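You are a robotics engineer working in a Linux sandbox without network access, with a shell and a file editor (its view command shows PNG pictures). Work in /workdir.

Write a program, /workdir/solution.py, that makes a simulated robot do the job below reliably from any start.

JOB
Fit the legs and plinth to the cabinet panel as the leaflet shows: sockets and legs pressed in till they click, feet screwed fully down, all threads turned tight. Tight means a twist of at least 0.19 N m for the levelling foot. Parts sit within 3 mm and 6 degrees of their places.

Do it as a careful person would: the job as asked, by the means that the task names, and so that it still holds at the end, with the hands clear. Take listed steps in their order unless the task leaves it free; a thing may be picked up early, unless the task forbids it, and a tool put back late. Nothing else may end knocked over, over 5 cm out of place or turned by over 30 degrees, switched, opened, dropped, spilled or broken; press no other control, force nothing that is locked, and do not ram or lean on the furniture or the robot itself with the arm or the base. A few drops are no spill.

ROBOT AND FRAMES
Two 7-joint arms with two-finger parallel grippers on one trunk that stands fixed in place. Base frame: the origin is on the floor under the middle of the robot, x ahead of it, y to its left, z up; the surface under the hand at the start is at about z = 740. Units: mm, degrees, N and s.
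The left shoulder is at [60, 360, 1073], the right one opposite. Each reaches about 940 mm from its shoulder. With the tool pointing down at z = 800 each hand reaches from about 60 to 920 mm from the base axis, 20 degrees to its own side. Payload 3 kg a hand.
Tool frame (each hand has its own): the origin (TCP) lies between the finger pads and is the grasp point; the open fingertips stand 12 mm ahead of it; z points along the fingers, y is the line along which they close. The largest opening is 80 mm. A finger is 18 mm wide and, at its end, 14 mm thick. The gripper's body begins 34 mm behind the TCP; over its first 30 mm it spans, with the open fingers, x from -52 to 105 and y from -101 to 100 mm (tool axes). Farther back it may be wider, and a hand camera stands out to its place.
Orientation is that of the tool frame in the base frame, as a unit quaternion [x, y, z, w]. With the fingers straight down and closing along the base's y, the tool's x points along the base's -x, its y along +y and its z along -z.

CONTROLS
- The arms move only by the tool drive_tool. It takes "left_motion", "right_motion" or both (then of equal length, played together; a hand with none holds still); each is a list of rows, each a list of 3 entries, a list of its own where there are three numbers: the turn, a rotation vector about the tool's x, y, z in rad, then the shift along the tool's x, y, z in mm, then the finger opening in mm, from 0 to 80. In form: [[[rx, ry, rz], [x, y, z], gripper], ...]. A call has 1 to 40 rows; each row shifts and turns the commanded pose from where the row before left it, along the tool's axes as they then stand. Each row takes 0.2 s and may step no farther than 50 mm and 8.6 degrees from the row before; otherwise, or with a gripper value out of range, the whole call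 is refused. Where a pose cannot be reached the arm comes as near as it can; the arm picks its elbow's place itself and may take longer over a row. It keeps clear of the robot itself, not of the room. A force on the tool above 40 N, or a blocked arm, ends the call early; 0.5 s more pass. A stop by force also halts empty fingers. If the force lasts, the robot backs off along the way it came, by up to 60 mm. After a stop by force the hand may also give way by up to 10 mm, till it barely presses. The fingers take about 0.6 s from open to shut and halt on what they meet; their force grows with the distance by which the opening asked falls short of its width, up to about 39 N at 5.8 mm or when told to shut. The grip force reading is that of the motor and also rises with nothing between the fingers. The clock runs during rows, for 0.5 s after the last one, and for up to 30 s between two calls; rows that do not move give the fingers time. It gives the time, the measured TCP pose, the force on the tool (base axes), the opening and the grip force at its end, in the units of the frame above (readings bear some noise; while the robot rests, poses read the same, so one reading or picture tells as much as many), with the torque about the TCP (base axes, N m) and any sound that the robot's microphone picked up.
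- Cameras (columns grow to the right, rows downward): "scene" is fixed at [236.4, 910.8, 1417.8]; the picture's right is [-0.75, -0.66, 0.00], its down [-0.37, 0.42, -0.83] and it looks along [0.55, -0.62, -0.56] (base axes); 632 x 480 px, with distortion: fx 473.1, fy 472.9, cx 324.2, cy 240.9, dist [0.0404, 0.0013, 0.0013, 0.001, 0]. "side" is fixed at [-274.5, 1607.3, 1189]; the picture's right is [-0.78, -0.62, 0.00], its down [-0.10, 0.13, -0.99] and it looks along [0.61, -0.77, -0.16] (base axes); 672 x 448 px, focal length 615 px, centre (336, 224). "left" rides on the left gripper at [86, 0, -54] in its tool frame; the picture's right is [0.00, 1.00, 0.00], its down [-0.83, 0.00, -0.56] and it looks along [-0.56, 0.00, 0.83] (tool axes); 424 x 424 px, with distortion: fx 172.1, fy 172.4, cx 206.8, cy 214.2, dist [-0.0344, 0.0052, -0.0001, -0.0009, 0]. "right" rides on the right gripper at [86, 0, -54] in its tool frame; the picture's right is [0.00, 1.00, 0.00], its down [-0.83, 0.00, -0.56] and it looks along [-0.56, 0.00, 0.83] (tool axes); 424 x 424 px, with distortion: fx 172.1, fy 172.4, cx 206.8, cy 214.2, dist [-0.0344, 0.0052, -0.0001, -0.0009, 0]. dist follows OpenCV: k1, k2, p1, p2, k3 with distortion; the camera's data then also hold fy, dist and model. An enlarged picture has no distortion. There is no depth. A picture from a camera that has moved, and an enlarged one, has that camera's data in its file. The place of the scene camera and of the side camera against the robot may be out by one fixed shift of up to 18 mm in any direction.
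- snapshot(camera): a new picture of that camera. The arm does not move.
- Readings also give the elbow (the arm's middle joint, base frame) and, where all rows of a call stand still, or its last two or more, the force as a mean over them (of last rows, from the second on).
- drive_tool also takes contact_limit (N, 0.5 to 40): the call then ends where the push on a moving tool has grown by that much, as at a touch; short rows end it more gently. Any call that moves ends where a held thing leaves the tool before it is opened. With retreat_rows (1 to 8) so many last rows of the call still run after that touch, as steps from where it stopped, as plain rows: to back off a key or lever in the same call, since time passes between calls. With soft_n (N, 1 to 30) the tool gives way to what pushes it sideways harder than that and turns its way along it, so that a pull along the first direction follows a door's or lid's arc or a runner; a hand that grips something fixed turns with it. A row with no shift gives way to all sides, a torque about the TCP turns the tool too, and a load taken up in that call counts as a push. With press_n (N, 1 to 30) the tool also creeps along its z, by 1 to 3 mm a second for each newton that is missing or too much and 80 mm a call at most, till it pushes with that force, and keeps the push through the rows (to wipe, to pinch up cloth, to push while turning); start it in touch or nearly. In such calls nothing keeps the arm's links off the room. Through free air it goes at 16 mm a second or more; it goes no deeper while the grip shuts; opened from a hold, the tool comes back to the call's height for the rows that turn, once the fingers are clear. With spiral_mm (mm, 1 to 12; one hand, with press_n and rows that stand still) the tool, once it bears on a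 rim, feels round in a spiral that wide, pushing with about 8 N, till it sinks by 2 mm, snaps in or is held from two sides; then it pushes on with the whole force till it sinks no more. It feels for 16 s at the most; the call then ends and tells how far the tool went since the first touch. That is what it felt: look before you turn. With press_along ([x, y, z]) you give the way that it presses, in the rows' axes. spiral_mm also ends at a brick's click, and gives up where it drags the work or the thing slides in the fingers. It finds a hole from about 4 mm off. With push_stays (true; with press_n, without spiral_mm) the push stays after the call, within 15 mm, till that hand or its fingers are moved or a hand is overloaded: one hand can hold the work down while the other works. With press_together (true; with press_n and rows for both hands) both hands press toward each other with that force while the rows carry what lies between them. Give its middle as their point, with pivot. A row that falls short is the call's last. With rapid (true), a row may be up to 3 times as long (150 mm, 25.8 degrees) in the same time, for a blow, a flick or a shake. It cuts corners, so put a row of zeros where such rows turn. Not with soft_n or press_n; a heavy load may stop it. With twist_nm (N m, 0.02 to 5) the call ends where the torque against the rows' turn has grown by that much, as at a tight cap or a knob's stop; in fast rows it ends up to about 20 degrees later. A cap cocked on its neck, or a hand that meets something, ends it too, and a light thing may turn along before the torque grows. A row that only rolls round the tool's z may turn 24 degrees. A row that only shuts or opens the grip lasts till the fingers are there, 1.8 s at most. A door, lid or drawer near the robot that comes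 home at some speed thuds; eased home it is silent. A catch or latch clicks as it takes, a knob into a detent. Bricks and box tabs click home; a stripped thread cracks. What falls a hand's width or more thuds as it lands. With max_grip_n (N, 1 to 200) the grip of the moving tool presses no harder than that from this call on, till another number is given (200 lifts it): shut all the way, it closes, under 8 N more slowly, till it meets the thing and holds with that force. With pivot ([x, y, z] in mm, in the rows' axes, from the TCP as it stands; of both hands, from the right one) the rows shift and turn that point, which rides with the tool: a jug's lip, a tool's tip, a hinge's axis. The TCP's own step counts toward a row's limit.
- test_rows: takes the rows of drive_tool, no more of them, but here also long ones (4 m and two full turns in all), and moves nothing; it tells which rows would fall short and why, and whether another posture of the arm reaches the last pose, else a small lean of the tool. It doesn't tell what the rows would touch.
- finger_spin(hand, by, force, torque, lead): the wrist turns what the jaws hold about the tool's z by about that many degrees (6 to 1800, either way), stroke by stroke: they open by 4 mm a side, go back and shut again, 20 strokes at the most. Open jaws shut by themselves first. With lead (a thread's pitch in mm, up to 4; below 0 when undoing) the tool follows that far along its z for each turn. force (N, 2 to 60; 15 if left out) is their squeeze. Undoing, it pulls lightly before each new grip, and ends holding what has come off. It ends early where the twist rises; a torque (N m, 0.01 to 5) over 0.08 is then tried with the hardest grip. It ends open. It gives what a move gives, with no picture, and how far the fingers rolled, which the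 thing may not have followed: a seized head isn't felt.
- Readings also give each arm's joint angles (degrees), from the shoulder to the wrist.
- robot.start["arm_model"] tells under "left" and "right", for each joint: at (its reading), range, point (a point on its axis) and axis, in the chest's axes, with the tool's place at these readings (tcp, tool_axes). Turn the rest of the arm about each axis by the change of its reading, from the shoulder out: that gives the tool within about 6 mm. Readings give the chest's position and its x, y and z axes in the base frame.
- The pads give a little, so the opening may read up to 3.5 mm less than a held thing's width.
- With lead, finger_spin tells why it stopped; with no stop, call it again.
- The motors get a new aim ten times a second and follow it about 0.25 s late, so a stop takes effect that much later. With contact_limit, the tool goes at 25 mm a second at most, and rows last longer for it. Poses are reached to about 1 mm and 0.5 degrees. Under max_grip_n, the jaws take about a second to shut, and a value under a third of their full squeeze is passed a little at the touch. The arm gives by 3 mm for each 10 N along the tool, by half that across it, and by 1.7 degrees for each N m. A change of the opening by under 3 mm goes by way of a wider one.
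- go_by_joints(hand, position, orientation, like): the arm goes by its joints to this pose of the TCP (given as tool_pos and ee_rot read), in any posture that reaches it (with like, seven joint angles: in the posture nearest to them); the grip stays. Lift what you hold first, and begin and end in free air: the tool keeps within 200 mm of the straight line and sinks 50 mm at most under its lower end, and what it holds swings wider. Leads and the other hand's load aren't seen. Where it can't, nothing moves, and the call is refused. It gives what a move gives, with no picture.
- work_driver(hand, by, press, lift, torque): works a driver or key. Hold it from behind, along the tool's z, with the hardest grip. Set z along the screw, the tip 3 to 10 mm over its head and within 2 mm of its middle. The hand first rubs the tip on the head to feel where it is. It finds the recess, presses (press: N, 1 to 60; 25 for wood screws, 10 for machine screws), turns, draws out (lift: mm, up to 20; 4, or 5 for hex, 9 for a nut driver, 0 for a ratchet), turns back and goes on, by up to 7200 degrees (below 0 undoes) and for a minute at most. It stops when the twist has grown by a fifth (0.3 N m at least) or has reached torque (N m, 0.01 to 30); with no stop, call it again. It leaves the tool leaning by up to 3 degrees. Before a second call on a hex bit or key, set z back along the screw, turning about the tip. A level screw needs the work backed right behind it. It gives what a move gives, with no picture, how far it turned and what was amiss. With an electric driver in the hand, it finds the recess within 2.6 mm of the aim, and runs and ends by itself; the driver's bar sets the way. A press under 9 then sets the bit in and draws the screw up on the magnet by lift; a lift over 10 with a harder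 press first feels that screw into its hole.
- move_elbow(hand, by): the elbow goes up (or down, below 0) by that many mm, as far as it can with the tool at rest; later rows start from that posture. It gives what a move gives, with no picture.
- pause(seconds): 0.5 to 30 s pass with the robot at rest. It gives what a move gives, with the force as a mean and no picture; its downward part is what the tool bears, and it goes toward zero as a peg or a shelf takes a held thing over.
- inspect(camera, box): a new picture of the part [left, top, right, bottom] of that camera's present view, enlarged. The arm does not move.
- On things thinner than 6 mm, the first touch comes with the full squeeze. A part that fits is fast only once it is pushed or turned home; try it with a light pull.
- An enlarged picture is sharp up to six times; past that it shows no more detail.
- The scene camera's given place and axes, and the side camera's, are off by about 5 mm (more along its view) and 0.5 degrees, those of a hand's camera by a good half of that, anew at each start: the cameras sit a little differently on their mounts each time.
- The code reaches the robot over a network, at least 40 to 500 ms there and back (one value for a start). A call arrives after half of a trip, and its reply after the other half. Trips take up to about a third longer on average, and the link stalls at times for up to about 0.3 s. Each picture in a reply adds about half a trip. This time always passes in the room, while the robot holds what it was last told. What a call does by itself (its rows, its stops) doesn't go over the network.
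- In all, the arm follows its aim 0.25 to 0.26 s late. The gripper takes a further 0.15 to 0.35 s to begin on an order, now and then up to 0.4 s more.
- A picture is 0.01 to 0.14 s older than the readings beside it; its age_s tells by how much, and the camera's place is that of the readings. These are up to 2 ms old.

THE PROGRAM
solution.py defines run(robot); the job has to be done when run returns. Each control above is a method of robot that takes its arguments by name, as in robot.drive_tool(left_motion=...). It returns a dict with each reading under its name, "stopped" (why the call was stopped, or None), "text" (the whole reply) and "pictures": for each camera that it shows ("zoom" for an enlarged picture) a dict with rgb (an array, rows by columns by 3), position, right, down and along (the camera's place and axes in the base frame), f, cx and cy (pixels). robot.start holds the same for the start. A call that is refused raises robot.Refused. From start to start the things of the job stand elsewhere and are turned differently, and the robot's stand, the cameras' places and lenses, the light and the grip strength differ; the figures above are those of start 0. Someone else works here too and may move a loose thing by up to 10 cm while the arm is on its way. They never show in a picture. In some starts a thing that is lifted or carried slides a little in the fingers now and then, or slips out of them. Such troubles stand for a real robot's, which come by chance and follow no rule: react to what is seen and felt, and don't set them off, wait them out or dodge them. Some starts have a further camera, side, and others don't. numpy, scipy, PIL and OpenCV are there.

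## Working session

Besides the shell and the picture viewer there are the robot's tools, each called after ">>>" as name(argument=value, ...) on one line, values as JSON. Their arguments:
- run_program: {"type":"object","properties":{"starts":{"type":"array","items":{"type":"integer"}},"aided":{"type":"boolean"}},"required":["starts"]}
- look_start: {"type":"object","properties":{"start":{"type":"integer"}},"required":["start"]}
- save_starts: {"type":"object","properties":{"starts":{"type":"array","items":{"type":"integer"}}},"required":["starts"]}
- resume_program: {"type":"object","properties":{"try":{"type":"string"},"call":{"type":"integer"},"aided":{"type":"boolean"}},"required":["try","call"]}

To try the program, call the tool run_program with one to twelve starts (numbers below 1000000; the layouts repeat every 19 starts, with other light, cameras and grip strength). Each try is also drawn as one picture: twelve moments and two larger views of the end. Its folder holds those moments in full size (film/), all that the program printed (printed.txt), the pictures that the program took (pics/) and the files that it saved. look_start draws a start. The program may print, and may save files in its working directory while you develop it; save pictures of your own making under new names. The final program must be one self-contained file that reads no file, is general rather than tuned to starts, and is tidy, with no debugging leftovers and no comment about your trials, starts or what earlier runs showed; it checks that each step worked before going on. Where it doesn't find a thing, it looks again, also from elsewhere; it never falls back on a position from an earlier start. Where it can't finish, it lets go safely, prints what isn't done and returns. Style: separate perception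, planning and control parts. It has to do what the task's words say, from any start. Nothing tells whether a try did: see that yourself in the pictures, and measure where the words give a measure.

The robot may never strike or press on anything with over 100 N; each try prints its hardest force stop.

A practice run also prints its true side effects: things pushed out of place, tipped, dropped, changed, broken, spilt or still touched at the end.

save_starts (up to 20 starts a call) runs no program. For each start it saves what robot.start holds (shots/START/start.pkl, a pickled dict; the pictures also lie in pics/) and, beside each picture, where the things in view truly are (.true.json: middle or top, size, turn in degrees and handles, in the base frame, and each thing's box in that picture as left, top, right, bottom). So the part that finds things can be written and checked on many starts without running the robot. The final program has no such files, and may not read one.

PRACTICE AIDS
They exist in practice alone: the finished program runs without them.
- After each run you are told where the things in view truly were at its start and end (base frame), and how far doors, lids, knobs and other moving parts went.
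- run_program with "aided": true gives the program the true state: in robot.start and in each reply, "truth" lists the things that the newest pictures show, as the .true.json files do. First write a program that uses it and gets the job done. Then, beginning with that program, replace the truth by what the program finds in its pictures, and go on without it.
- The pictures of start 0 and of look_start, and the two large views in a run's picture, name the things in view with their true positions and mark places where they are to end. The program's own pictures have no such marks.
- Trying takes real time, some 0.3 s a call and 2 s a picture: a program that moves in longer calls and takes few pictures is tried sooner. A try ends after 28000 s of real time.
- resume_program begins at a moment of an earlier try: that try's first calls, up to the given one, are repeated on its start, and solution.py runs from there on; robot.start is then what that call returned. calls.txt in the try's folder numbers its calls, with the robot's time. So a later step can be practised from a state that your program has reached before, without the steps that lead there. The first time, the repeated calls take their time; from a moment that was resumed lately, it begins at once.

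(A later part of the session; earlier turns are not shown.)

```bash
cd /workdir && sed -n 350,385p dev/src/e_job.py; cat dev/src/c_plan.py | head -430
```

```text
        return bool(plan)

    def make_room(self, thing, reserved=()):
        """Move something that keeps the hands from this part; gives whether anything was moved."""
        keep_out = Thing(Shape("space", [Cylinder(130, -200, 200)]), Pose(thing.middle))
        for other in in_the_way(self.reaches, thing, self.bench) or ():
            if self.move_plinth_aside() if other.shape is PLINTH else self.relay(other, [*reserved, keep_out]):
                return True
        return self.move_plinth_aside()

    def clear_away(self, thing, reserved=()):
        while not self.relay(thing, reserved):
            if not self.make_room(thing, reserved):
                raise Failure(f"a {thing.shape.name} cannot be moved out of the way")

    def work_toward(self, shape):
        """Take such a part in the left hand or do one thing that helps to; those that have fallen come first."""
        things = sorted((thing for thing in self.bench.loose if thing.shape is shape),
                        key=lambda thing: apart(thing.pose.p, self.left.reach.shoulder))
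        fallen = [thing for thing in things if thing.pose.tilt > 1 or self.bench.on_panel(thing.middle)]
        for group in (fallen, [thing for thing in things if thing not in fallen]):
            grasp = next(filter(None, (self.final_grasp(self.left, thing) for thing in group)), None)
            if grasp:
                return self.pick(self.left, grasp)
            if any(self.relay(thing) for thing in group):
                return None
        if not any(self.make_room(thing) for thing in things):
            raise Failure(f"no {shape.name} can be brought within reach")

    def fetch(self, shape):
        """Have a part of this shape in the left hand, grasped so that it can be fitted."""
        for arm in self.arms:
            if arm.load and not (arm.load.shape is shape and arm.grasp.final):
                self.put_back(arm)
        for _ in range(10):
            if self.left.load:
# ======================================================================================
# Planning
# ======================================================================================

FINGERS_DOWN = np.diag([-1.0, 1.0, -1.0])
FINGERTIP = 12.1
WORK_X, WORK_Y = 690.0, 200.0
CAMERA_PLACE = np.array([86.0, 0.0, -54.0])
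HAND_SHAPE = Shape("hand", [Box((-22, -106, -103), (23, 103, -33)), Box((-27, -93, -103), (33, 93, -33)),
                            Box((-55, -20, -96), (0, 20, -34)), Box((0, -16, -96), (111, 16, -42)),
                            Box((-35, 0, -153), (35, 91, -100)), Cylinder(48, -155, -100), Cylinder(62, -260, -155)])
LEG_SPACE = Shape("leg space", [Cylinder(33, -150, 5)])
HAND = np.array([point for point in HAND_SHAPE.surface(12) if HAND_SHAPE.distance(point) > -1])
HAND_PROFILE = cv2.convexHull(HAND[:, [0, 2]].astype(np.float32))[:, 0]
GRASP_ROOM, CARRY_ROOM, TRAVEL_ROOM = 7.0, 11.0, 22.0
NEARLY_UPRIGHT = 35.0


def tool_pose(position, yaw, lean=(0, 0, 0)):
    """Fingers down and the camera behind the heading yaw, then leant by a level rotation vector."""
    return Pose(position, turn(lean) @ turn(UP * yaw) @ FINGERS_DOWN)


def attitude(tool):
    """The yaw and the lean that tool_pose takes to give this pose."""
    lean = swing(-UP, tool.R[:, 2])
    return bearing(-(turn(-lean) @ tool.R)[:, 0]), lean


def leaning(yaw, angle):
    """The lean that points the fingertips toward the heading yaw."""
    return heading(yaw - 90) * angle


def viewpoint(reach, target, yaw, height, lean=0.0):
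    """A tool pose whose camera, height above the target, has it well clear of the fingers."""
    camera = target + UP * height - heading(yaw) * height * np.tan(np.radians(20 + lean))
    for _ in range(3):
        yaw, lean = bearing(target - camera), np.degrees(np.arctan2(apart(target, camera), height)) - 20
        tool = tool_pose((0, 0, 0), yaw, leaning(yaw, lean))
        tool = reach.pulled_in(tool.shifted(camera - tool(CAMERA_PLACE)))
        camera = tool(CAMERA_PLACE)
    return tool


class Reach:
    """What one arm can reach: its wrist stays within an arm's length and within its ranges of roll and bend."""

    LENGTH, UPPER_ARM, FOREARM, WRIST_BACK, WRIST_ASIDE = 716.0, 327.0, 393.0, 207.0, 88.0

    def __init__(self, start, side):
        model = start["arm_model"][side]
        self.shoulder = np.array(start["chest position"]) + np.array(model["point"][0]) @ np.array(start["chest axes"])
        low, high = model["range"][6]
        self.mirror = 1 if side == "left" else -1
        self.roll_middle = (low + high) / 2 * self.mirror
        self.roll_range = (high - low) / 2

    def wrist(self, tool):
        along = tool.R[:, 2]
        point = tool.p - along * self.WRIST_BACK
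        inward = self.shoulder - point
        inward -= along * (inward @ along)
        return point + inward / np.linalg.norm(inward) * self.WRIST_ASIDE

    def slack(self, tool):
        return self.LENGTH - np.linalg.norm(self.wrist(tool) - self.shoulder)

    def roll(self, tool):
        """The wrist's roll, from the middle of its range."""
        return wrap(attitude(tool)[0] - bearing(tool.p - self.shoulder) - self.roll_middle)

    def bend(self, tool):
        """How much more steeply the tool points down than the forearm, with the elbow up."""
        line = self.wrist(tool) - self.shoulder
        span, outward = np.linalg.norm(line), heading(bearing(line))
        cosine = (self.FOREARM ** 2 + span ** 2 - self.UPPER_ARM ** 2) / (2 * self.FOREARM * span)
        forearm = np.arcsin(line[2] / span) - np.arccos(min(cosine, 1))
        return np.degrees(forearm - np.arctan2(tool.R[2, 2], tool.R[:, 2] @ outward))

    def easy_posture(self, tool):
        """Rough joint angles for this pose with the elbow up and no joint wound round."""
        return [-self.mirror * bearing(tool.p - self.shoulder), 20, 0, 95, 0, 60,
                self.mirror * (self.roll(tool) + self.roll_middle)]

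    def allows(self, tool, slack=0.0):
        return self.slack(tool) >= slack and abs(self.roll(tool)) < self.roll_range - 20 and self.bend(tool) > 5

    def pulled_in(self, tool):
        """The nearest pose at the same height that is within the arm's length."""
        inward = heading(bearing(self.shoulder - tool.p))
        for _ in range(20):
            if self.slack(tool) >= 0:
                break
            tool = tool.shifted(inward * (0.5 - self.slack(tool)))
        return tool

    def between(self, start, end, step, angle_step):
        """Poses from start (left out) to end, with the wrist rolling the way that its range allows."""
        (yaw0, lean0), (yaw1, lean1) = attitude(start), attitude(end)
        sweep = wrap(bearing(end.p - self.shoulder) - bearing(start.p - self.shoulder))
        expected = self.roll(end) - self.roll(start) + sweep
        change = wrap(yaw1 - yaw0)
        if abs(change) > 25:
            change += 360 * round((expected - change) / 360)
        angle = np.hypot(change, np.linalg.norm(lean1 - lean0)) * 1.05
        count = int(max(1, np.ceil(np.linalg.norm(end.p - start.p) / step), np.ceil(angle / angle_step)))
        return [tool_pose(start.p + (end.p - start.p) * t, yaw0 + change * t, lean0 + (lean1 - lean0) * t)
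                for t in np.arange(1, count + 1) / count]


@dataclass(eq=False)
class Thing:
    shape: Shape
    pose: Pose

    def distance(self, points):
        return self.shape.whole.distance(self.pose.inverse()(points))

    @property
    def points(self):
        return self.pose(self.shape.whole.points)

    @property
    def middle(self):
        return self.pose(-UP * SPECS[self.shape].length / 2)


class Bench:
    """What is known of the table: the panel, the parts on it, the loose parts and the racks."""

    def __init__(self):
        self.panel = None
        self.fitted = {}
        self.loose = []
        self.racks = []

    @property
    def table(self):
        return self.panel.p[2] - PANEL_THICKNESS if self.panel else TABLE

    def seat(self, shape, station):
        """Where a part belongs; a clip's head and the plinth's brackets face each other."""
        height = UP * SPECS[shape].seated
        if shape is PLINTH:
            return self.panel * Pose.level(height + [0, PLINTH_OFFSET, 0], 180)
        return self.panel * Pose.level(STATIONS[station] + height, 90 if shape is CLIP else 0)

    def plinth_spot(self):
        """Where the plinth can stand out of the way beyond its stand, or None."""
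        stand = self.racks[-1].pose
        others = [thing for thing in self.loose if thing.shape is not PLINTH]
        for way in (150, 180, 210, 240, 120):
            spot = stand.shifted((0, -way, SPECS[PLINTH].length))
            if clearance(spot(PLINTH.points), others, -np.inf, 40) > 30:
                return spot
        return None

    def on_panel(self, point):
        return PANEL.distance(self.panel.inverse()(point) * [1, 1, 0] - UP) < 0

    def floor(self, points):
        """The height of the table or the panel under each point."""
        inside = (abs(self.panel.inverse()(points)[..., :2]) < PANEL.solids[0].high[:2] - 2).all(-1)
        return self.table + inside * PANEL_THICKNESS

    def lacking(self, held):
        """The parts of the kit that are neither fitted, nor held, nor known to lie somewhere."""
        known = [shape for shape, _ in self.fitted] + [thing.shape for thing in self.loose + held]
        return [shape for shape, count in KIT.items() for _ in range(count - known.count(shape))]

    def assembly(self):
        parts = [Thing(shape, self.panel * place) for (shape, _), place in self.fitted.items()]
        return [Thing(PANEL, self.panel)] + parts

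    def assembly_shape(self):
        """The panel with its parts and its empty holes as one shape."""
        solids, lines = list(PANEL.solids), []
        for (shape, _), place in self.fitted.items():
            if shape in (SOCKET, LEG, FOOT):
                solids += [solid.shifted(place.p) for solid in shape.solids]
        for station, centre in enumerate(STATIONS):
            if (SOCKET, station) not in self.fitted:
                lines += [line + centre for line in HOLE_PAIR.lines]
        return Shape("panel", solids, lines, 360)

    def mark_fitted(self, shape, station):
        self.fitted[shape, station] = self.panel.inverse() * self.seat(shape, station)

    def finished(self):
        """The space that the legs will take up."""
        return [Thing(LEG_SPACE, self.seat(FOOT, station)) for station in range(len(STATIONS))]

    def fixtures(self):
        return self.racks + (self.assembly() if self.panel else [])

    def obstacles(self, *without):
        return [thing for thing in self.loose + self.fixtures() if thing not in without]

    def add(self, shape, pose):
        """Note a loose part; one that stands is made level, and hidden pegs follow the rack or socket they are in."""
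        if shape is CLIP and pose.tilt > 90:
            pose = pose * Pose(-UP * SPECS[CLIP].length, turn([180, 0, 0]))
        thing = Thing(shape, pose)
        if pose.tilt < 3:
            middle, yaw = thing.middle, pose.yaw
            tip = pose(-UP * SPECS[shape].length)
            holder = next((other for other in self.fixtures() if other.distance(tip) < 6), None)
            if holder and shape is LEG:
                yaw = holder.pose.yaw
            elif holder in self.racks and shape is SOCKET:
                yaw = holder.pose.yaw + 90 + wrap(yaw - holder.pose.yaw, 90)
            thing.pose = Pose.level(middle + UP * SPECS[shape].length / 2, yaw)
        self.loose.append(thing)


def row_of(things, shape):
    """A level frame along the row in which the parts of this shape stand, and the row's half length."""
    points = np.array([thing.pose.p for thing in things if thing.shape is shape])
    ends = max(itertools.combinations(points, 2), key=lambda pair: apart(*pair))
    return Pose.level((ends[0] + ends[1]) / 2, wrap(bearing(ends[1] - ends[0]), 180)), apart(*ends) / 2


def racks_under(things, table):
    """The ribbed rack of the sockets, the rack of the legs, and the plinth's stand."""
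    (sockets, socket_span), (legs, leg_span) = row_of(things, SOCKET), row_of(things, LEG)
    ribs = [block(3.5, 32, 0, 18).shifted((x + side, 0, 0))
            for x in np.linspace(-socket_span, socket_span, KIT[SOCKET]) for side in (-17, 17)]
    racks = [(sockets, [block(socket_span + 22, 32, 0, 4)] + ribs), (legs, [block(leg_span + 27, 22, 0, 25)])]
    racks += [(thing.pose, [block(77, 32, 0, 26)]) for thing in things if thing.shape is PLINTH]
    return [Thing(Shape("rack", solids), Pose((*pose.p[:2], table), pose.R)) for pose, solids in racks]


@functools.cache
def finger_points(opening):
    half = opening / 2
    finger = np.vstack([Box((-9, half, -12), (9, half + 14, 12)).surface(6),
                        Box((-12, half, -34), (12, half + 26, -14)).surface(8)])
    return np.vstack([finger, finger * [1, -1, 1]])


def arm_points(reach, tool):
    """Points on the hand, the wrist and the forearm."""
    wrist = reach.wrist(tool)
    along = (reach.shoulder - wrist) / np.linalg.norm(reach.shoulder - wrist)
    girth = np.array([np.cross(along, UP) * a - UP * b for a, b in ((0, 65), (50, 45), (-50, 45), (68, 0), (-68, 0))])
    return np.vstack([tool(HAND), *(wrist + along * s + girth for s in range(-30, 240, 15))])


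def clearance(points, things, table, cap):
    """How far the points stay from the things and the table, up to cap."""
    nearest = min(cap, points[:, 2].min() - table)
    low, high = points.min(0), points.max(0)
    for thing in things:
        corners, margin = thing.pose(thing.shape.whole.corners), max(nearest, 0) + 1
        least, most = corners.min(0) - margin, corners.max(0) + margin
        if (least < high).all() and (low < most).all():
            close = points[((points > least) & (points < most)).all(1)]
            nearest = thing.distance(close).min(initial=nearest)
    return nearest


def safe_height(points, things, table, room):
    """The least lift, which may be negative, that keeps the points room away from the things and the table."""
    lift = table + room - points[:, 2].min()
    while (gap := clearance(points + UP * lift, things, table, room)) < room - 1:
        lift += max(room - gap, 3)
    return lift


def plan_route(reach, start, goal, opening, load, things, table):
    """Waypoints up, across and down. An empty hand keeps one height; a load is kept as low as the way allows."""
    poses = [start] + (reach.between(start, goal, 14, 7) if load else reach.between(start, goal, 30, 8))
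    heights = []
    for pose in poses:
        hand = np.vstack([arm_points(reach, pose), pose(finger_points(round(opening)))])
        lift = safe_height(hand, things, table, CARRY_ROOM + 5 if load else TRAVEL_ROOM)
        if load:
            swaying = np.vstack([pose(load.points) + sway for sway in circle(9, 0, 4)])
            lift = max(lift, safe_height(swaying, things, table, CARRY_ROOM))
        heights.append(pose.p[2] + lift)
    heights[0], heights[-1] = max(heights[0], start.p[2]), max(heights[-1], goal.p[2])
    index = np.arange(len(poses))
    heights = (np.array(heights) - (28 if load else 0) * abs(index[:, None] - index)).max(1)
    route = [reach.pulled_in(pose.raised(height - pose.p[2])) for pose, height in zip(poses, heights)]
    return (route if load else [route[0], route[-1]]) + [goal]


def between_pads(shape, place):
    """Where the closing pads bring a part that lay at place in the tool frame."""
    across = bearing(place.R[1])
    if shape in (SOCKET, PLINTH):
        across -= wrap(across, 90)
    place = Pose(R=turn(swing(place.R @ heading(across), (0, 1, 0)))) * place
    return place.shifted([0, -place.p[1], 0])


class Grasp:
    """A way to take a thing. It can then be let go in the attitude release, and comes to rest at the tilt rest."""

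    def __init__(self, thing, tool, width=None, opening=None, final=False):
        spec, place = SPECS[thing.shape], tool.inverse() * thing.pose
        self.thing, self.tool, self.final = thing, tool, final
        self.width, self.opening = width or spec.width, opening or spec.opening
        self.load = Thing(thing.shape, between_pads(thing.shape, place))
        self.overhang = max(0.0, -place(thing.shape.points)[:, 2].min())
        self.release, self.rest = tool * self.load.pose, 0.0
        self.twist = self.release.angle_to(thing.pose)
        if final:
            self.release = self.release.turned(-swing(UP, self.release.R[:, 2]))

    def moved(self, pose):
        """The same grasp on the thing at another pose."""
        tool = pose * self.thing.pose.inverse() * self.tool
        return Grasp(Thing(self.thing.shape, pose), tool, self.width, self.opening, self.final)

    def back(self, gap):
        """The tool drawn back along its axis till the TCP is gap from the thing."""
        return self.tool.shifted(-self.tool.R[:, 2] * (self.overhang + gap))

    def in_reach(self, reach, slack=0.0):
        return reach.allows(self.tool, slack) and reach.allows(self.back(48), -2)

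    def room(self, reach, things, table):
        """How far the hand stays from the things on its way in; the fingers may come 5 mm nearer."""
        tools = (self.tool, self.back(17), self.back(48))
        room = clearance(np.vstack([tool(finger_points(self.opening)) for tool in tools]), things, table, 15) + 5
        if room > GRASP_ROOM:
            room = clearance(np.vstack([arm_points(reach, tool) for tool in tools[::2]]), things, table, room)
        return 0.0 if room > GRASP_ROOM and self.twist > 14 and self.jams(things, table) else room

    def jams(self, things, table):
        """Whether the closing fingers would turn the thing into something."""
        before, after = self.thing.points, self.tool(self.load.points)
        return clearance(after, things, table - 4, 0) < clearance(before, things, table - 4, 0) - 3


def upright_grasps(reach, thing, final):
    """Groups of grasps from the thing's top, the least leant first; a final grasp is one that can also fit it."""
    shape, pose = thing.shape, thing.pose
    point, tilt = pose(-UP * SPECS[shape].depth), swing(UP, pose.R[:, 2])
    outward, facing = bearing(point - reach.shoulder), pose.turned(-tilt).yaw
    if shape is FOOT or shape is LEG and not final:
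        yaws = [outward + offset for offset in range(0, 360, 15)]
    elif shape is CLIP and final:
        yaws = [facing + offset for offset in (0, -20, 20, -40, 40)]
    elif shape is CLIP:
        yaws = [facing + side + offset for offset in (0, -20, 20, -40, 40, -52, 52) for side in (0, 180)]
    else:
        yaws = [facing + offset for offset in range(0, 360, 90 if shape is LEG else 180)]
    for angle in (0, 1.5, 3, 4.5) if shape in (SOCKET, LEG) else (0,):
        yield [Grasp(thing, tool_pose(point, yaw, tilt).turned(leaning(outward, angle)), final=final) for yaw in yaws]
    if not final:
        for angle, short in [(angle, 0) for angle in range(5, 45, 6)] + [(42, 4), (48, 4), (48, 8)]:
            tools = [tool_pose(point, yaw, leaning(yaw, sign * angle)) for yaw in yaws for sign in (-1, 1)]
            yield [Grasp(thing, tool.shifted(-tool.R[:, 2] * short)) for tool in tools]


def depth_below(profile, leans):
    """How far points (tool x and z) reach below the TCP at each lean about the closing line."""
    return (profile @ [np.sin(np.radians(leans)), np.cos(np.radians(leans))]).max(0)


def plan_release(grasp):
    """Choose the attitude, as near upright as the table allows the hand, in which to let go; gives its cost."""
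    load, tilts = grasp.load, np.arange(-180, 180)
    leans = wrap(np.degrees(np.arctan2(-load.pose.R[0, 2], -load.pose.R[2, 2])) + tilts)
    floor = depth_below(load.points[:, [0, 2]], leans)
    tips = depth_below(np.array([[-9, FINGERTIP], [9, FINGERTIP]]), leans)
    free = (abs(leans) < 65) & (depth_below(HAND_PROFILE, leans) < floor - GRASP_ROOM - 1) & (tips < floor - 3)
    for rest, least, most in SPECS[load.shape].rests:
        costs = np.where(free & (abs(tilts) >= least) & (abs(tilts) <= most),
                         10 * rest + 2 * abs(abs(tilts) - rest) + abs(leans) / 2, np.inf)
        if costs.min() < np.inf:
            yaw = attitude(grasp.tool)[0]
            grasp.release = tool_pose((0, 0, 0), yaw, leaning(yaw, leans[costs.argmin()])) * load.pose
            grasp.rest = rest
            return costs.min()
    return np.inf


@dataclass(frozen=True)
class Style:
    """The ways to come at a part that has toppled.

    The TCP stays short of its axis; under a skew the closing fingers turn it; play is their room beside it.
    """
    leans: range
    rolls: tuple = (0,)
    shorts: tuple = (0, 4, 8)
    skews: tuple = (0,)
    play: float = 20


PLAIN = Style(range(-60, 61, 5))
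ROOMY = Style(range(-60, 61, 5), rolls=(0, -12, 12, -22, 22))
CRAMPED = Style(range(-45, 46, 9), rolls=(0, -10, 10, -20, 20, -30, 30), shorts=(0, 7, 11, 14, 17), play=9)
SKEWED = Style(range(-30, 31, 15), rolls=(0, -15, 15), shorts=(2, 9), skews=(-15, 15, -30, 30, -45, 45), play=11)


def righting_grasps(thing, table, style):
    """Groups of grasps on a thing that has toppled; those that turn it farthest toward upright come first."""
    shape, pose, rolls = thing.shape, thing.pose, style.rolls
    if shape is SOCKET:
        yaws = [bearing(axis) + side for axis in pose.R.T[:2] if abs(axis[2]) < 0.72 for side in (-90, 90)]
    elif 20 < pose.tilt < 160:
        yaws = [bearing(pose.R[:, 2]) + side for side in (0, 180)]
    else:
        yaws, rolls = range(0, 360, 20), (0,)
    rated = []
    for yaw, skew, lean, roll in itertools.product(yaws, style.skews, style.leans, rolls):
        pointing = tool_pose((0, 0, 0), yaw + skew, leaning(yaw + skew, lean) + leaning(yaw + skew + 90, roll))
        for (depth, width), short in itertools.product(SPECS[shape].pinches, style.shorts):
            tool = pointing.shifted(pose(-UP * depth) - pointing.R[:, 2] * short)
            opening = round((width + 18 * np.sin(np.radians(abs(skew)))) / np.cos(np.radians(skew)) + style.play)
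            if ((HAND @ tool.R[2]).min() + tool.p[2] < table + GRASP_ROOM or short > FINGERTIP + width / 6
                    or opening > 80 or thing.distance(tool(finger_points(opening))).min() <= 2):
                continue
            grasp = Grasp(thing, tool, width, opening)
            shut = np.vstack([finger_points(width + 3), rectangle(50, 0, -32), circle(10, -32, 4)])
            if grasp.load.distance(shut).min() > 0:
                off_middle = abs(depth - SPECS[shape].length / 2)
                cost = plan_release(grasp) + abs(lean) / 2 + abs(roll) + 2 * grasp.twist + 2 * short + off_middle / 2
                rated += [(cost // 8, grasp)] if cost < np.inf else []
    rated.sort(key=lambda entry: entry[0])
    return [[grasp for _, grasp in group] for _, group in itertools.groupby(rated, lambda entry: entry[0])]


def grasp_groups(reach, thing, table, final, style=ROOMY):
    if final:
```

```bash
cd /workdir && sed -n 431,620p dev/src/c_plan.py; cat dev/src/d_ctrl.py
```

```text
        return upright_grasps(reach, thing, True) if thing.pose.tilt < NEARLY_UPRIGHT else []
    return upright_grasps(reach, thing, False) if thing.pose.tilt < 1 else righting_grasps(thing, table, style)


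def free_grasps(reach, groups, things, table):
    """Of each group, the grasp within reach that has the most room and turns the wrist least."""
    for group in groups:
        rated = []
        for grasp in group:
            room = grasp.room(reach, things, table) if grasp.in_reach(reach) else 0
            if room > GRASP_ROOM:
                skew = abs(wrap(grasp.load.pose.yaw, 180)) if grasp.thing.shape is CLIP else 0
                rated.append((room - abs(reach.roll(grasp.tool) + reach.roll_middle) / 30 - skew / 5, grasp))
        if rated:
            yield max(rated, key=lambda entry: entry[0])[1]


def plan_grasp(reach, thing, things, table, final=True):
    return next(free_grasps(reach, grasp_groups(reach, thing, table, final), things, table), None)


def tool_for(reach, seat, load):
    """The tool pose that puts the load on its seat, turned as its symmetry and the wrist allow best."""
    period = {SOCKET: 180, LEG: 90, FOOT: 15}.get(load.shape, 360)
    options = [seat * Pose.level((0, 0, 0), yaw) * load.pose.inverse() for yaw in range(0, 360, period)]
    options = [tool for tool in options if reach.allows(tool, -1)]
    return min(options, key=lambda tool: tool.angle_to(tool_pose(tool.p, 0)), default=None)


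def plan_pinch(reach, bench, station, skew):
    """A leaning tool pose whose closing fingers turn the clip on this leg from skew toward its place, or None."""
    seat, goal = bench.seat(CLIP, station), skew - np.clip(skew, -30, 30)
    things = [thing for thing in bench.obstacles() if thing.shape is not CLIP]
    for yaw in sorted(range(-90, 91, 5), key=lambda yaw: abs(yaw - (goal + skew) / 2)):
        head = (CLIP_REACH, (CLIP_REACH - 1) * np.sin(np.radians(goal - yaw)), -2)
        tool = seat * Pose.level((0, 0, 0), yaw) * tool_pose(head, 180, leaning(180, 45))
        if (max(abs(yaw - skew), abs(yaw - goal)) < 48 and reach.allows(tool, 0)
                and clearance(arm_points(reach, tool), things, bench.table, 10) > 5):
            return tool
    return None


def on_table(shape, pose, spot):
    """The pose shifted so that the part stands on the table with its middle over the spot."""
    thing = Thing(shape, pose)
    return pose.shifted(spot - [*thing.middle[:2], thing.points[:, 2].min()])


def free_spots(bench, things, near_y, near_x):
    """Points on the table that are clear of the things, the roomiest and handiest first."""
    rack_y = max(rack.pose.p[1] for rack in bench.racks)
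    spots = np.array([(x, y, bench.table) for x in np.arange(near_x, WORK_X + 100, 20)
                      for y in np.arange(-330, rack_y + 280, 20)])
    room = np.min([thing.distance(spots + UP * 5) for thing in things], 0)
    cost = -np.minimum(room, 115) + abs(spots[:, 0] - near_x - 50) / 5 + abs(spots[:, 1] - near_y) / 50
    return [spots[index] for index in np.argsort(cost) if room[index] > 50]


def panel_spots(bench, things):
    """Points along the middle of the panel that are clear of the things."""
    others = [thing for thing in things if thing.shape is not PANEL]
    spots = bench.panel([(0, y, 0) for y in (-10, 30, -50, 65)])
    return [spot for spot in spots if clearance(spot[None] + UP * 5, others, -np.inf, 65) > 60]


def plan_spot(carrier, grasp, reaches, bench, reserved):
    """A pose, off the reserved space, at which to let go so that the next grasp has room.

    With nothing reserved the part is wanted next, and may wait on the panel if the table is full.
    """
    shape, table, fetcher = grasp.thing.shape, bench.table, reaches[0]
    things = bench.obstacles(grasp.thing)
    later = things + bench.finished() * (shape in (CLIP, FOOT))
    carried = Grasp(Thing(shape, grasp.release), grasp.release * grasp.load.pose.inverse(), grasp.width, grasp.opening)
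    tilt = swing(UP, grasp.release.R[:, 2])
    resting = on_table(shape, grasp.release.turned(tilt * (grasp.rest / max(grasp.release.tilt, 1e-6) - 1)), UP * table)
    toppled = grasp.rest > NEARLY_UPRIGHT
    onward = [option for group in (righting_grasps(Thing(shape, resting), table, PLAIN) if toppled else [])
              for option in group if option.rest < grasp.rest][:24]
    spots = free_spots(bench, things + list(reserved), grasp.tool.p[1], WORK_X - (50 if grasp.rest else 100))
    for spot in spots + ([] if reserved else panel_spots(bench, things)):
        if not toppled and not fetcher.allows(tool_pose(spot + UP * SPECS[shape].length, 0), 12):
            continue
        for yaw in (0, 30, -30, 60, -60, 90, -90, 120, -120, 150, -150, 180):
            placing = carried.moved(on_table(shape, grasp.release.turned(UP * yaw), spot))
            if not (placing.in_reach(carrier, 5) and carrier.allows(placing.tool.raised(60))
                    and placing.room(carrier, things, -np.inf) > 14):
                continue
            left = Thing(shape, on_table(shape, resting.turned(UP * yaw), spot))
            if toppled:
                options = [option.moved(left.pose) for option in onward]
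                if any(option.in_reach(reach, 12) and option.room(reach, things, -np.inf) > 16
                       for option in options for reach in reaches):
                    return placing.thing.pose
            elif plan_grasp(fetcher, left, later, table):
                return placing.thing.pose
    return None


def plan_relay(reaches, thing, bench, reserved):
    """(reach, grasp, pose to let go at) that brings the thing nearest to where the first arm can fit it, or None."""
    things, plans = bench.obstacles(thing), []
    for style in (ROOMY, CRAMPED, SKEWED) if thing.pose.tilt >= 1 else (ROOMY,):
        for reach, final in ((reaches[0], True), (reaches[1], False), (reaches[0], False)):
            groups = grasp_groups(reach, thing, bench.table, final, style)
            for grasp in itertools.islice(free_grasps(reach, groups, things, bench.table), 3):
                placed = plan_spot(reach, grasp, reaches, bench, reserved)
                if placed:
                    plans.append((reach, grasp, placed))
                    break
            if plans and plans[-1][1].rest == 0:
                break
        if plans:
            return min(plans, key=lambda plan: plan[1].rest)
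    return None


def in_the_way(reaches, thing, bench):
    """The fewest loose things that have to go before a hand can take this one, or None if that does not help."""
    others = [other for other in bench.loose if other is not thing and apart(other.pose.p, thing.pose.p) < 400]
    best = None
    for reach in reaches:
        groups = grasp_groups(reach, thing, bench.table, False)
        for grasp in free_grasps(reach, groups, bench.fixtures(), bench.table):
            blockers = [other for other in others if grasp.room(reach, [other], bench.table) <= GRASP_ROOM]
            best = blockers if best is None or len(blockers) < len(best) else best
    return best


def shut_in(reaches, bench):
    """The loose clips and feet that no hand could take, in any order, once the legs stand."""
    stuck = [thing for thing in bench.loose if thing.shape in (CLIP, FOOT)]
    fixed = bench.fixtures() + bench.finished()
    for thing in sorted(stuck, key=lambda thing: thing.pose.p[0]) * 2:
        others = [other for other in stuck if other is not thing]
        grasps = (plan_grasp(reach, thing, fixed + others, bench.table, False) for reach in reaches[::-1])
        if thing in stuck and any(grasps):
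            stuck = others
    return stuck


def panel_path(start, end, pivot_x):
    """Panel poses: slide to the place where it is turned, turn, slide on."""
    spot = np.array([pivot_x, end.p[1], start.p[2]])
    change = wrap(end.yaw - start.yaw)
    stops = [(start.p, 0.0), (spot, 0.0), (spot, change), (end.p, change)]
    poses = []
    for (p0, yaw0), (p1, yaw1) in zip(stops, stops[1:]):
        count = int(max(np.ceil(apart(p0, p1) / 8), np.ceil(abs(yaw1 - yaw0) / 3)))
        poses += [Pose.level(p0 + (p1 - p0) * t, start.yaw + yaw0 + (yaw1 - yaw0) * t)
                  for t in np.arange(1, count + 1) / max(count, 1)]
    return poses


def work_pose(bench):
    """Where the left hand reaches all four legs upright and the right hand the plinth's edge."""
    rack_edge = min(rack.pose.p[1] - 32 for rack in bench.racks if rack.pose.p[1] > bench.panel.p[1])
    return Pose.level((WORK_X, min(WORK_Y, rack_edge - np.hypot(150, 120) - 10), bench.panel.p[2]), 180)


@dataclass
class Drag:
    station: int
    handle: Pose
    pivot_x: float
    path: list
    blockers: list


def plan_drag(reach, bench, stations):
    """How to pull the panel to its work pose by a socket, with the fewest loose parts in the way."""
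    height = SPECS[SOCKET].seated - SPECS[SOCKET].depth
    goal, rim, best = work_pose(bench), PANEL.surface(9), None
    for pivot_x in np.linspace(goal.p[0], bench.panel.p[0] + 30, 7):
        path = panel_path(bench.panel, goal, pivot_x)
        swept = np.vstack([pose(rim[rim[:, 2] == -9]) for pose in path])
        gaps = [thing.distance(swept).min() for thing in bench.loose]
        blockers = [thing for thing, gap in zip(bench.loose, gaps) if gap < 9]
        for station, yaw in itertools.product(stations, (0, 180)):
            handle = tool_pose(STATIONS[station] + UP * height, yaw)
            if all(reach.allows(pose * handle, 8) for pose in path):
                roll = max(abs(reach.roll(pose * handle)) for pose in path)
                cost = 100 * len(blockers) - min([gap for gap in gaps if gap >= 9] + [25]) + roll / 20
                if best is None or cost < best[0]:
                    best = cost, Drag(station, handle, pivot_x, path, blockers)


# ======================================================================================
# Control
# ======================================================================================

class Blocked(Failure):
    """The arm met something, or fell short, where it should have moved freely."""


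class Slipped(Failure):
    """The load has left the fingers."""


class Arm:
    """One arm. Rows are steps from the commanded pose, so that pose (aim) is tracked here."""

    def __init__(self, robot, side):
        self.robot, self.side = robot, side
        self.reach = Reach(robot.start, side)
        self.mount = Pose()
        self.load = self.grasp = None
        self.heard = ""
        self.read(robot.start)
        self.aim, self.opening = self.pose, 80.0
        self.lens = self.look()
        self.lens_place = self.pose.inverse() * self.lens.given

    def read(self, reply):
        value = lambda name: reply[f"{self.side}_{name}"]
        self.pose = Pose(value("tool_pos"), Rotation.from_quat(value("ee_rot")).as_matrix())
        self.force = np.array(reply.get(f"{self.side}_mean force", value("force")), float)
        self.width, self.joints = value("width"), np.array(value("joint angles"), float)
        self.heard += " ".join(line for line in reply["text"].split("\n") if line.startswith("heard"))
        return reply["stopped"]

    def look(self, points=None):
        """A picture of the hand's camera; with points, one enlarged to show them."""
        if points is None:
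            picture = self.call("snapshot", camera=self.side)["pictures"][self.side]
        else:
            pixels = self.lens.project(points, self.pose * self.lens_place * self.mount)
            size = self.lens.light.shape[0]
            span = np.clip(np.ptp(pixels, axis=0).max() + 12, 72, size)
            corner = np.clip((pixels.min(0) + pixels.max(0) - span) / 2, 0, size - span)
            box = [int(round(edge)) for edge in (*corner, *(corner + span))]
            picture = self.call("inspect", camera=self.side, box=box)["pictures"]["zoom"]
        return View(picture, self.pose, self.width, self.mount)

    def call(self, control, **arguments):
        try:
            return getattr(self.robot, control)(**arguments)
        except self.robot.Refused as refusal:
            raise Blocked(f"{control} was refused: {refusal}") from refusal

    def drive(self, poses, **limits):
        """Play one row for each pose; gives the reason of a stop, or None."""
        for first in range(0, len(poses), 40):
            rows, last = [], self.aim
            for pose in poses[first:first + 40]:
                step = last.inverse() * pose
                rows.append([Rotation.from_matrix(step.R).as_rotvec().tolist(), step.p.tolist(), float(self.opening)])
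                last = pose
            stopped = self.read(self.call("drive_tool", **{f"{self.side}_motion": rows}, **limits))
            self.aim = self.pose if stopped else last
            if self.load and self.width < self.grasp.width - 8:
                name, self.aim, self.load = self.load.shape.name, self.pose, None
                raise Slipped(f"the {name} slipped out of the fingers")
            if stopped:
                return stopped
        return None

    def move(self, *waypoints, step=40.0, rest=1, **limits):
        """Go through the waypoints without meeting anything."""
        poses, last = [], self.aim
        tolerance = 8 + 0.015 * np.linalg.norm(waypoints[-1].p - last.p)
        for waypoint in waypoints:
            if np.linalg.norm(waypoint.p - last.p) > 0.01 or waypoint.angle_to(last) > 0.01:
                poses += self.reach.between(last, waypoint, step, 8.0) + [waypoint] * rest
            last = waypoint
        stopped = self.drive(poses or [last], **limits)
        if stopped or np.linalg.norm(self.pose.p - last.p) > tolerance or self.pose.angle_to(last) > 3:
            self.aim = self.pose
            raise Blocked(f"the {self.side} arm did not get through")

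    @property
    def wound_up(self):
        """Whether the shoulder or the forearm has rolled so far that it may soon meet its stop."""
        return abs(self.joints[[0, 2, 4]]).max() > 105

    def unwind(self):
        self.read(self.call("go_by_joints", hand=self.side, position=self.aim.p.tolist(),
                            orientation=Rotation.from_matrix(self.aim.R).as_quat().tolist(),
                            like=[float(angle) for angle in self.reach.easy_posture(self.aim)]))
        self.aim = self.pose

    def settle(self, goal, gain):
        self.move(goal, step=10)
        self.trim(gain)

    def trim(self, gain):
        """Draw the tracked aim toward the measured pose."""
        off = Rotation.from_matrix(self.pose.R @ self.aim.R.T).as_rotvec(degrees=True)
        self.aim = self.aim.shifted((self.pose.p - self.aim.p) * gain).turned(off * gain)

    def home_in(self, goal, tolerance):
        for _ in range(3):
            self.settle(goal, 0.6)
            if np.linalg.norm(self.pose.p - goal.p) < tolerance:
                return

    def close_in(self, goal, heights):
        for height, gain in zip(heights, (0.5, 0.5, 0.35, 0.25)):
            self.settle(goal.raised(height), gain)

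    def feel(self, goal, limit, step=1.5):
        """Go straight toward goal till something pushes back by limit; gives the way that is left."""
        start = self.aim
        way = goal.p - start.p
        if self.drive(self.reach.between(start, goal, step, 2.0), contact_limit=limit):
            self.aim = Pose(start.p + way * ((self.pose.p - start.p) @ way) / (way @ way), goal.R)
        elif np.linalg.norm(self.pose.p - goal.p) > 12 + limit / 2:
            self.aim = self.pose
            raise Blocked(f"the {self.side} arm fell short")
        return float((goal.p - self.pose.p) @ way / np.linalg.norm(way))

    def grip(self, opening):
        self.opening = opening
        self.drive([self.aim] * 2)

    def press(self, force):
        """Push down step by step, yielding sideways, till the push reaches force or something clicks."""
        floor = self.pose.p[2] - 12 - force / 1.5
        while "snap" not in self.heard and self.force[2] < force and self.aim.p[2] > floor:
            step = np.clip((force + 2 - self.force[2]) / 3, 1.0, 2.5)
            self.drive([self.aim.shifted(self.force * [0.12, 0.12, 0] - UP * step)] * 3)

    def relax(self):
        self.move(Pose(self.pose.p, self.aim.R))

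    def screw(self, angle, torque, lead):
        """Turn what the fingers hold; gives whether the twist rose to torque."""
        reply = self.call("finger_spin", hand=self.side, by=angle, force=20, torque=torque, lead=lead)
        self.read(reply)
        self.aim, self.opening, self.load = self.pose, min(80.0, self.width), None
        return "rose to the torque" in reply["text"]
```

```bash
cd /workdir && cat dev/hooks.py dev/x_late.py dev/ctx.sh dev/sum.sh; grep -n '!!!!!\|DROP\|=====' runs/042_start158/log.txt | head -40
```

```text
# ---------------- development hooks ----------------
import time as _time, pickle as _pickle, traceback as _tb
np.set_printoptions(suppress=True, precision=2, linewidth=250)
_LOG = open('log.txt', 'w'); _S = dict(n=0, clock=0, truth=[], job=None, k=0)
def _log(*a): print(*a, file=_LOG, flush=True)
class _Robot:
    def __init__(s, r): s.r = r; s.start = r.start; s.Refused = r.Refused
    def __getattr__(s, name):
        def call(**k):
            r = getattr(s.r, name)(**k); _S['n'] += 1; _S['clock'] = r.get('clock', _S['clock']); _S['reply'] = r
            if r.get('truth') and name in ('snapshot', 'inspect'): _S['truth'] = r['truth']
            if name == 'finger_spin': _log('   spin', r['stopped'], [l for l in r['text'].split('\n') if l.startswith(('fingers', 'strokes', 'heard'))], r['left_tool_pos'])
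            return r
        return call
_drive = Arm.drive
def _d(self, poses, **k):
    _S['drv'] = 1
    try: return _drive(self, poses, **k)
    finally:
        r = _S['reply']; g = poses[-1]; y, l = attitude(g)
        _log(f"{_S['n']:4d} {self.side[0]} n{len(poses)} {g.p.round(1)} y{y:.0f} l{np.linalg.norm(l):.1f} e{(self.pose.p - g.p).round(1)} a{self.pose.angle_to(g):.1f} F{self.force.round(1)} w{self.width} j{self.joints[[0,1,2,4]].round().astype(int).tolist()}".replace(', ', ','), *k.values(), (r['stopped'] or '').replace('the force on the tool changed by as much as was asked','CONTACT').replace('stopped in ','').split(';')[0][:70], *[l for l in r['text'].split('\n') if l.startswith('heard')])
Arm.drive = _d
def _true(shape, pose):
    n = {'leg': 'tube', 'panel': 'panel', 'plinth': 'cabinet plinth'}.get(shape.name, shape.name)
    T = [t for t in _S['truth'] if n in t['name']]
    if not T: return ''
    c = pose({'clip': [8, 0, -9], 'plinth': [0, 3, -70], 'panel': [0, 0, -9]}.get(shape.name, -UP * SPECS[shape].length / 2 if shape in SPECS else np.zeros(3)))
    t = min(T, key=lambda t: np.linalg.norm(c - t['centre']))
    return f"est-true {c - t['centre']} yaw {wrap(pose.yaw - t['yaw'], 90):.1f} truetilt {t['tilt']}"
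def _wrapfit(name):
    f = globals()[name]
    def g(shape, guess, views, *a, **k):
        p, q = f(shape, guess, views, *a, **k)
        if not _S.get('quiet'):
            _log(f"{_S['n']:4d}   {name} {shape.name} {p.p} d{p.p - guess.p} yaw{p.yaw:.1f} dang{p.angle_to(guess):.1f} tilt{p.tilt:.1f} q{q:.2f}", _true(shape, p))
            vs = views if isinstance(views, list) else [views]
            _pickle.dump(dict(n=_S['n'], shape=shape.name, guess=(guess.p, guess.R), pose=(p.p, p.R), q=q, cam=(vs[-1].camera.p, vs[-1].camera.R), screens=[(s.name, x.p, x.R) for s, x in vs[-1].screens], width=_S["job"].left.width if _S["job"] else 80), _FITS); _FITS.flush()
        return p, q
    globals()[name] = g
_FITS = open('fits.pkl', 'wb')
_wrapfit('locate'); _wrapfit('locate_held')
_wp = Job.watch_plinth
def _w(self, g):
    p = _wp(self, g); _log('   watch', p.p, p.p - g.p, Rotation.from_matrix(p.R @ g.R.T).as_rotvec(degrees=True), _true(PLINTH, p)); return p
Job.watch_plinth = _w
def _quiet(name):
    f = globals()[name]
    def g(*a, **k):
        _S['quiet'] = True
        try: return f(*a, **k)
        finally: _S['quiet'] = False
    globals()[name] = g
_quiet('sight_holes')
_cal = calibrate
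def calibrate(*a):
    m, p, e = _cal(*a); _log('   calibrate', len(a[1]), m.p, Rotation.from_matrix(m.R).as_rotvec(degrees=True), p.p, round(p.yaw, 2), round(e, 2)); return m, p, e
_steps = Job.steps
def _state(job):
    P = lambda p: (p.p, p.R); T = lambda t: t and (t.shape.name, P(t.pose), [(s.low, s.high) for s in t.shape.solids] if t.shape.name == 'rack' else 0); b = job.bench
    return dict(panel=b.panel and P(b.panel), fitted=[(s.name, k, P(p)) for (s, k), p in b.fitted.items()], loose=[T(t) for t in b.loose], racks=[T(t) for t in b.racks],
                arms={a.side: (P(a.aim), P(a.mount), a.opening, T(a.load)) for a in (job.left, job.right)}, n=_S['n'])
def _st(self):
    _S['job'] = self
    if _RESUME: _restore(self, _RESUME)
    for name, step in _steps(self):
        if _RESUME and _RESUME['step']:
            if name != _RESUME['step']: continue
            _RESUME['step'] = None
        if name == _STOP: return
        yield name, step
_att = Job.attempt
def _at(self, name, step):
    _log('=====', name, 'call', _S['n'], 'clock', _S['clock'], 'cpu', round(_time.process_time()))
    _pickle.dump((name, _state(self)), _STATES); _STATES.flush()
    return _att(self, name, step)
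Job.attempt = _at
_STATES = open('states.pkl', 'wb')
Job.steps = _st
def _restore(job, st):
    SH = {s.name: s for s in SPECS}; P = lambda p: Pose(*p); b = job.bench
    T = lambda t: t and Thing(SH[t[0]] if t[0] != 'rack' else Shape('rack', [Box(*s) for s in t[2]] if isinstance(t[2], list) else [block(-t[2][0], -t[2][1], t[2][2], 0)]), P(t[1]))
    _S['n'] = st['n'] + 2
    b.panel = P(st['panel']); b.fitted = {(SH[s], k): P(p) for s, k, p in st['fitted']}; b.loose = [T(t) for t in st['loose']]; b.racks = [T(t) for t in st['racks']]
    for a in (job.left, job.right):
        aim, m, a.opening, load = st['arms'][a.side]; a.aim, a.mount, a.load = P(aim), P(m), T(load); assert not load
def _truth():
    r = _S['robot'].r.snapshot(camera='scene'); _S['n'] += 1; _S['all'] = r.get('truth', [])
    _log('   TRUTH', *[f"{t['name'].split()[-1]}{[int(c) for c in t['centre']]}y{t['yaw']:.0f}t{t['tilt']:.0f}".replace(' ', '') for t in r.get('truth', [])])
_sa = Job.take_stock
def _wd(self):
    _S['job'] = self; _truth(); _sa(self); _log('   stock', *[f"{t.shape.name}{t.pose.p.round().astype(int)}y{t.pose.yaw:.0f}t{t.pose.tilt:.0f}" for t in self.bench.loose])
Job.take_stock = _wd
_DUMP = open('views.pkl', 'wb')
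def _dump(kind, shape, views, **more):
    V = [dict(png=cv2.imencode('.png', v.rgb.astype(np.uint8))[1], given=(v.given.p, v.given.R), cam=(v.camera.p, v.camera.R), f=v.focal, c=v.centre, dist=v.dist, tool=(v.screens[0][1].p, v.screens[0][1].R), screens=[(s.name, x.p, x.R) for s, x in v.screens[1:]]) for v in views]
    _pickle.dump(dict(kind=kind, n=_S['n'], shape=shape.name, views=V, state=_state(_S['job']), truth=_S.get('all'), **more), _DUMP); _DUMP.flush()
_str = strays
def strays(*a):
    r = _str(*a); _dump('strays', a[0], a[1]); _log('   STRAYS', a[0].name, *[p.round() for p in r]); return r
_fnd = Tumbled.find
def _fn(self, near):
    p, q = _fnd(self, near); _dump('tumbled', next(s for s in SPECS if s.whole is self.shape), self.views, near=near); _log('   TUMBLED', self.shape.name, p(self.middle), 'tilt', round(p.tilt, 1), 'q', round(q, 2), _true(next(s for s in SPECS if s.whole is self.shape), p)); return p, q
Tumbled.find = _fn
_plr = plan_relay
def plan_relay(reaches, thing, *a):
    t0 = _time.process_time(); r = _plr(reaches, thing, *a)
    d = lambda t: f"y{attitude(t)[0]:.0f} l{np.linalg.norm(attitude(t)[1]):.0f}"
    _log('   RELAY', thing.shape.name, thing.middle.round(), f't{thing.pose.tilt:.0f}', r and ('LR'[reaches.index(r[0])], d(r[1].tool), r[1].width, f'play{r[1].opening - r[1].width} s{np.linalg.norm((thing.pose.inverse() * r[1].tool).p[:2]):.0f}', '->', r[2].p.round().tolist(), d(r[2] * r[1].load.pose.inverse()), round(r[2].tilt), r[1].rest), f'{_time.process_time() - t0:.0f}s'); return r
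_unw = Arm.unwind
def _un(self):
    j = self.joints; _unw(self); _log('   UNWIND', self.side, j, self.joints, self.pose.p)
Arm.unwind = _un
_pck = Job.pick
def _pk(self, arm, g):
    _log('   PICK', arm.side, g.thing.shape.name, g.thing.middle.round(), 'final' * g.final); return _pck(self, arm, g)
Job.pick = _pk
import builtins as _bi
def print(*a, **k):
    _bi.print(*a, **k)
    if 'file' not in k: _bi.print('!!!!!', *a, file=_LOG, flush=True)
def _verdict():
    T = _S['robot'].r.snapshot(camera='scene').get('truth')
    if not T: return
    pan = next(t for t in T if 'panel' in t['name']); P = Pose.level(np.add(pan['centre'], [0, 0, 9]), pan['yaw']).inverse(); out = []
    for key, places in dict(socket=STATIONS + [0, 0, 9.7], tube=STATIONS + [0, 0, 72], clip=STATIONS[2:] + [0, 8, 39], foot=STATIONS + [0, 0, 127.5], cabinet_plinth=np.array([[0, 102, 70]])).items():
        Q = np.array([P(t['centre']) for t in T if key.replace('_', ' ') in t['name']]).reshape(-1, 3)
        out.append(f"{key}:{len(Q)} " + (f"{np.linalg.norm(Q[:, None] - places, axis=2).min(1).max():.1f}" if len(Q) else ''))
    _log('VERDICT', *out, 'clip yaws', [round(wrap(t['yaw'] - pan['yaw'] - 90)) for t in T if 'clip' in t['name']])
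_run = run
def run(robot):
    _S['robot'] = _Robot(robot)
    try: _run(_S['robot'])
    except Exception: _log(_tb.format_exc()); _bi.print(_tb.format_exc()[-150:])
    try: _verdict()
    except Exception: _log(_tb.format_exc())
    _log('END call', _S['n'], 'clock', _S['clock'], 'cpu', round(_time.process_time()))


# fault injection: let go of loads part way through a carry
_DROPS = dict(socket=0, leg=0.12, clip=0.5, foot=0.35, plinth=0.0)
_MOST = dict(socket=0, leg=1, clip=2, foot=2, plinth=0)
_carry0 = Job.carry
_RNG = []
def _carry(self, arm, goal):
    if not _RNG: _RNG.append(np.random.default_rng(int(self.left.lens.rgb.sum())))
    rng, name = _RNG[0], arm.load.shape.name
    if arm.grasp.final and goal.p[1] > 90 and goal.p[1] < 330 and _MOST[name] > 0 and rng.random() < _DROPS[name]:
        _MOST[name] -= 1
        route = self.route(arm, goal); k = int(np.clip(rng.uniform(0.45, 0.95) * len(route), 1, len(route)))
        arm.move(*route[:k], step=32, rest=0, contact_limit=4)
        _log('   DROP', name, (arm.pose * arm.load.pose).p, k, len(route))
        w = arm.width; arm.load = None; arm.grip(min(80, w + 8)); arm.aim = arm.pose
        raise Slipped(f"the {name} was let go")
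    return _carry0(self, arm, goal)
Job.carry = _carry
#!/bin/bash
# ctx.sh RUN PATTERN before after [maxcount]
grep -m ${5:-9} -B$3 -A$4 -- "$2" /workdir/runs/$1/log.txt | cut -c1-${W:-170}
#!/bin/bash
for d in /workdir/runs/$1_start*; do echo "== ${d##*_start} $(grep -h 'VERDICT' $d/log.txt | cut -c9-) $(grep -h '^END' $d/log.txt | cut -c4-)"; grep -n -B1 '!!!!!' $d/log.txt | grep -v 'All parts\|^--' | grep '!!!!!' | cut -c1-110; done
1:===== finding the parts call 2 clock 0 cpu 2
26:===== the first socket call 34 clock 59.4 cpu 42
59:===== moving the panel call 65 clock 152.4 cpu 44
97:===== freeing the parts call 108 clock 267.3 cpu 52
98:===== socket 1 call 108 clock 267.3 cpu 53
129:===== socket 2 call 137 clock 321.7 cpu 54
135:===== socket 3 call 142 clock 332.4 cpu 54
167:===== socket 4 call 172 clock 388.3 cpu 55
199:===== leg 3 call 202 clock 447.8 cpu 56
222:===== leg 1 call 223 clock 496.9 cpu 58
233:   DROP leg [784.47 310.97 920.6 ] 19 23
235:!!!!! leg 1: the leg was let go
262:!!!!! leg 1: the fingers did not close on the leg
290:!!!!! leg 1: the fingers did not close on the leg
318:!!!!! leg 1: the fingers did not close on the leg
346:!!!!! leg 1: the fingers did not close on the leg
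374:!!!!! leg 1: the fingers did not close on the leg
402:!!!!! leg 1: the fingers did not close on the leg
430:!!!!! leg 1: the fingers did not close on the leg
435:!!!!! Not done: leg 1, leg 4, leg 2, clip 3, clip 4, foot 3, foot 1, foot 4, foot 2, the plinth
```

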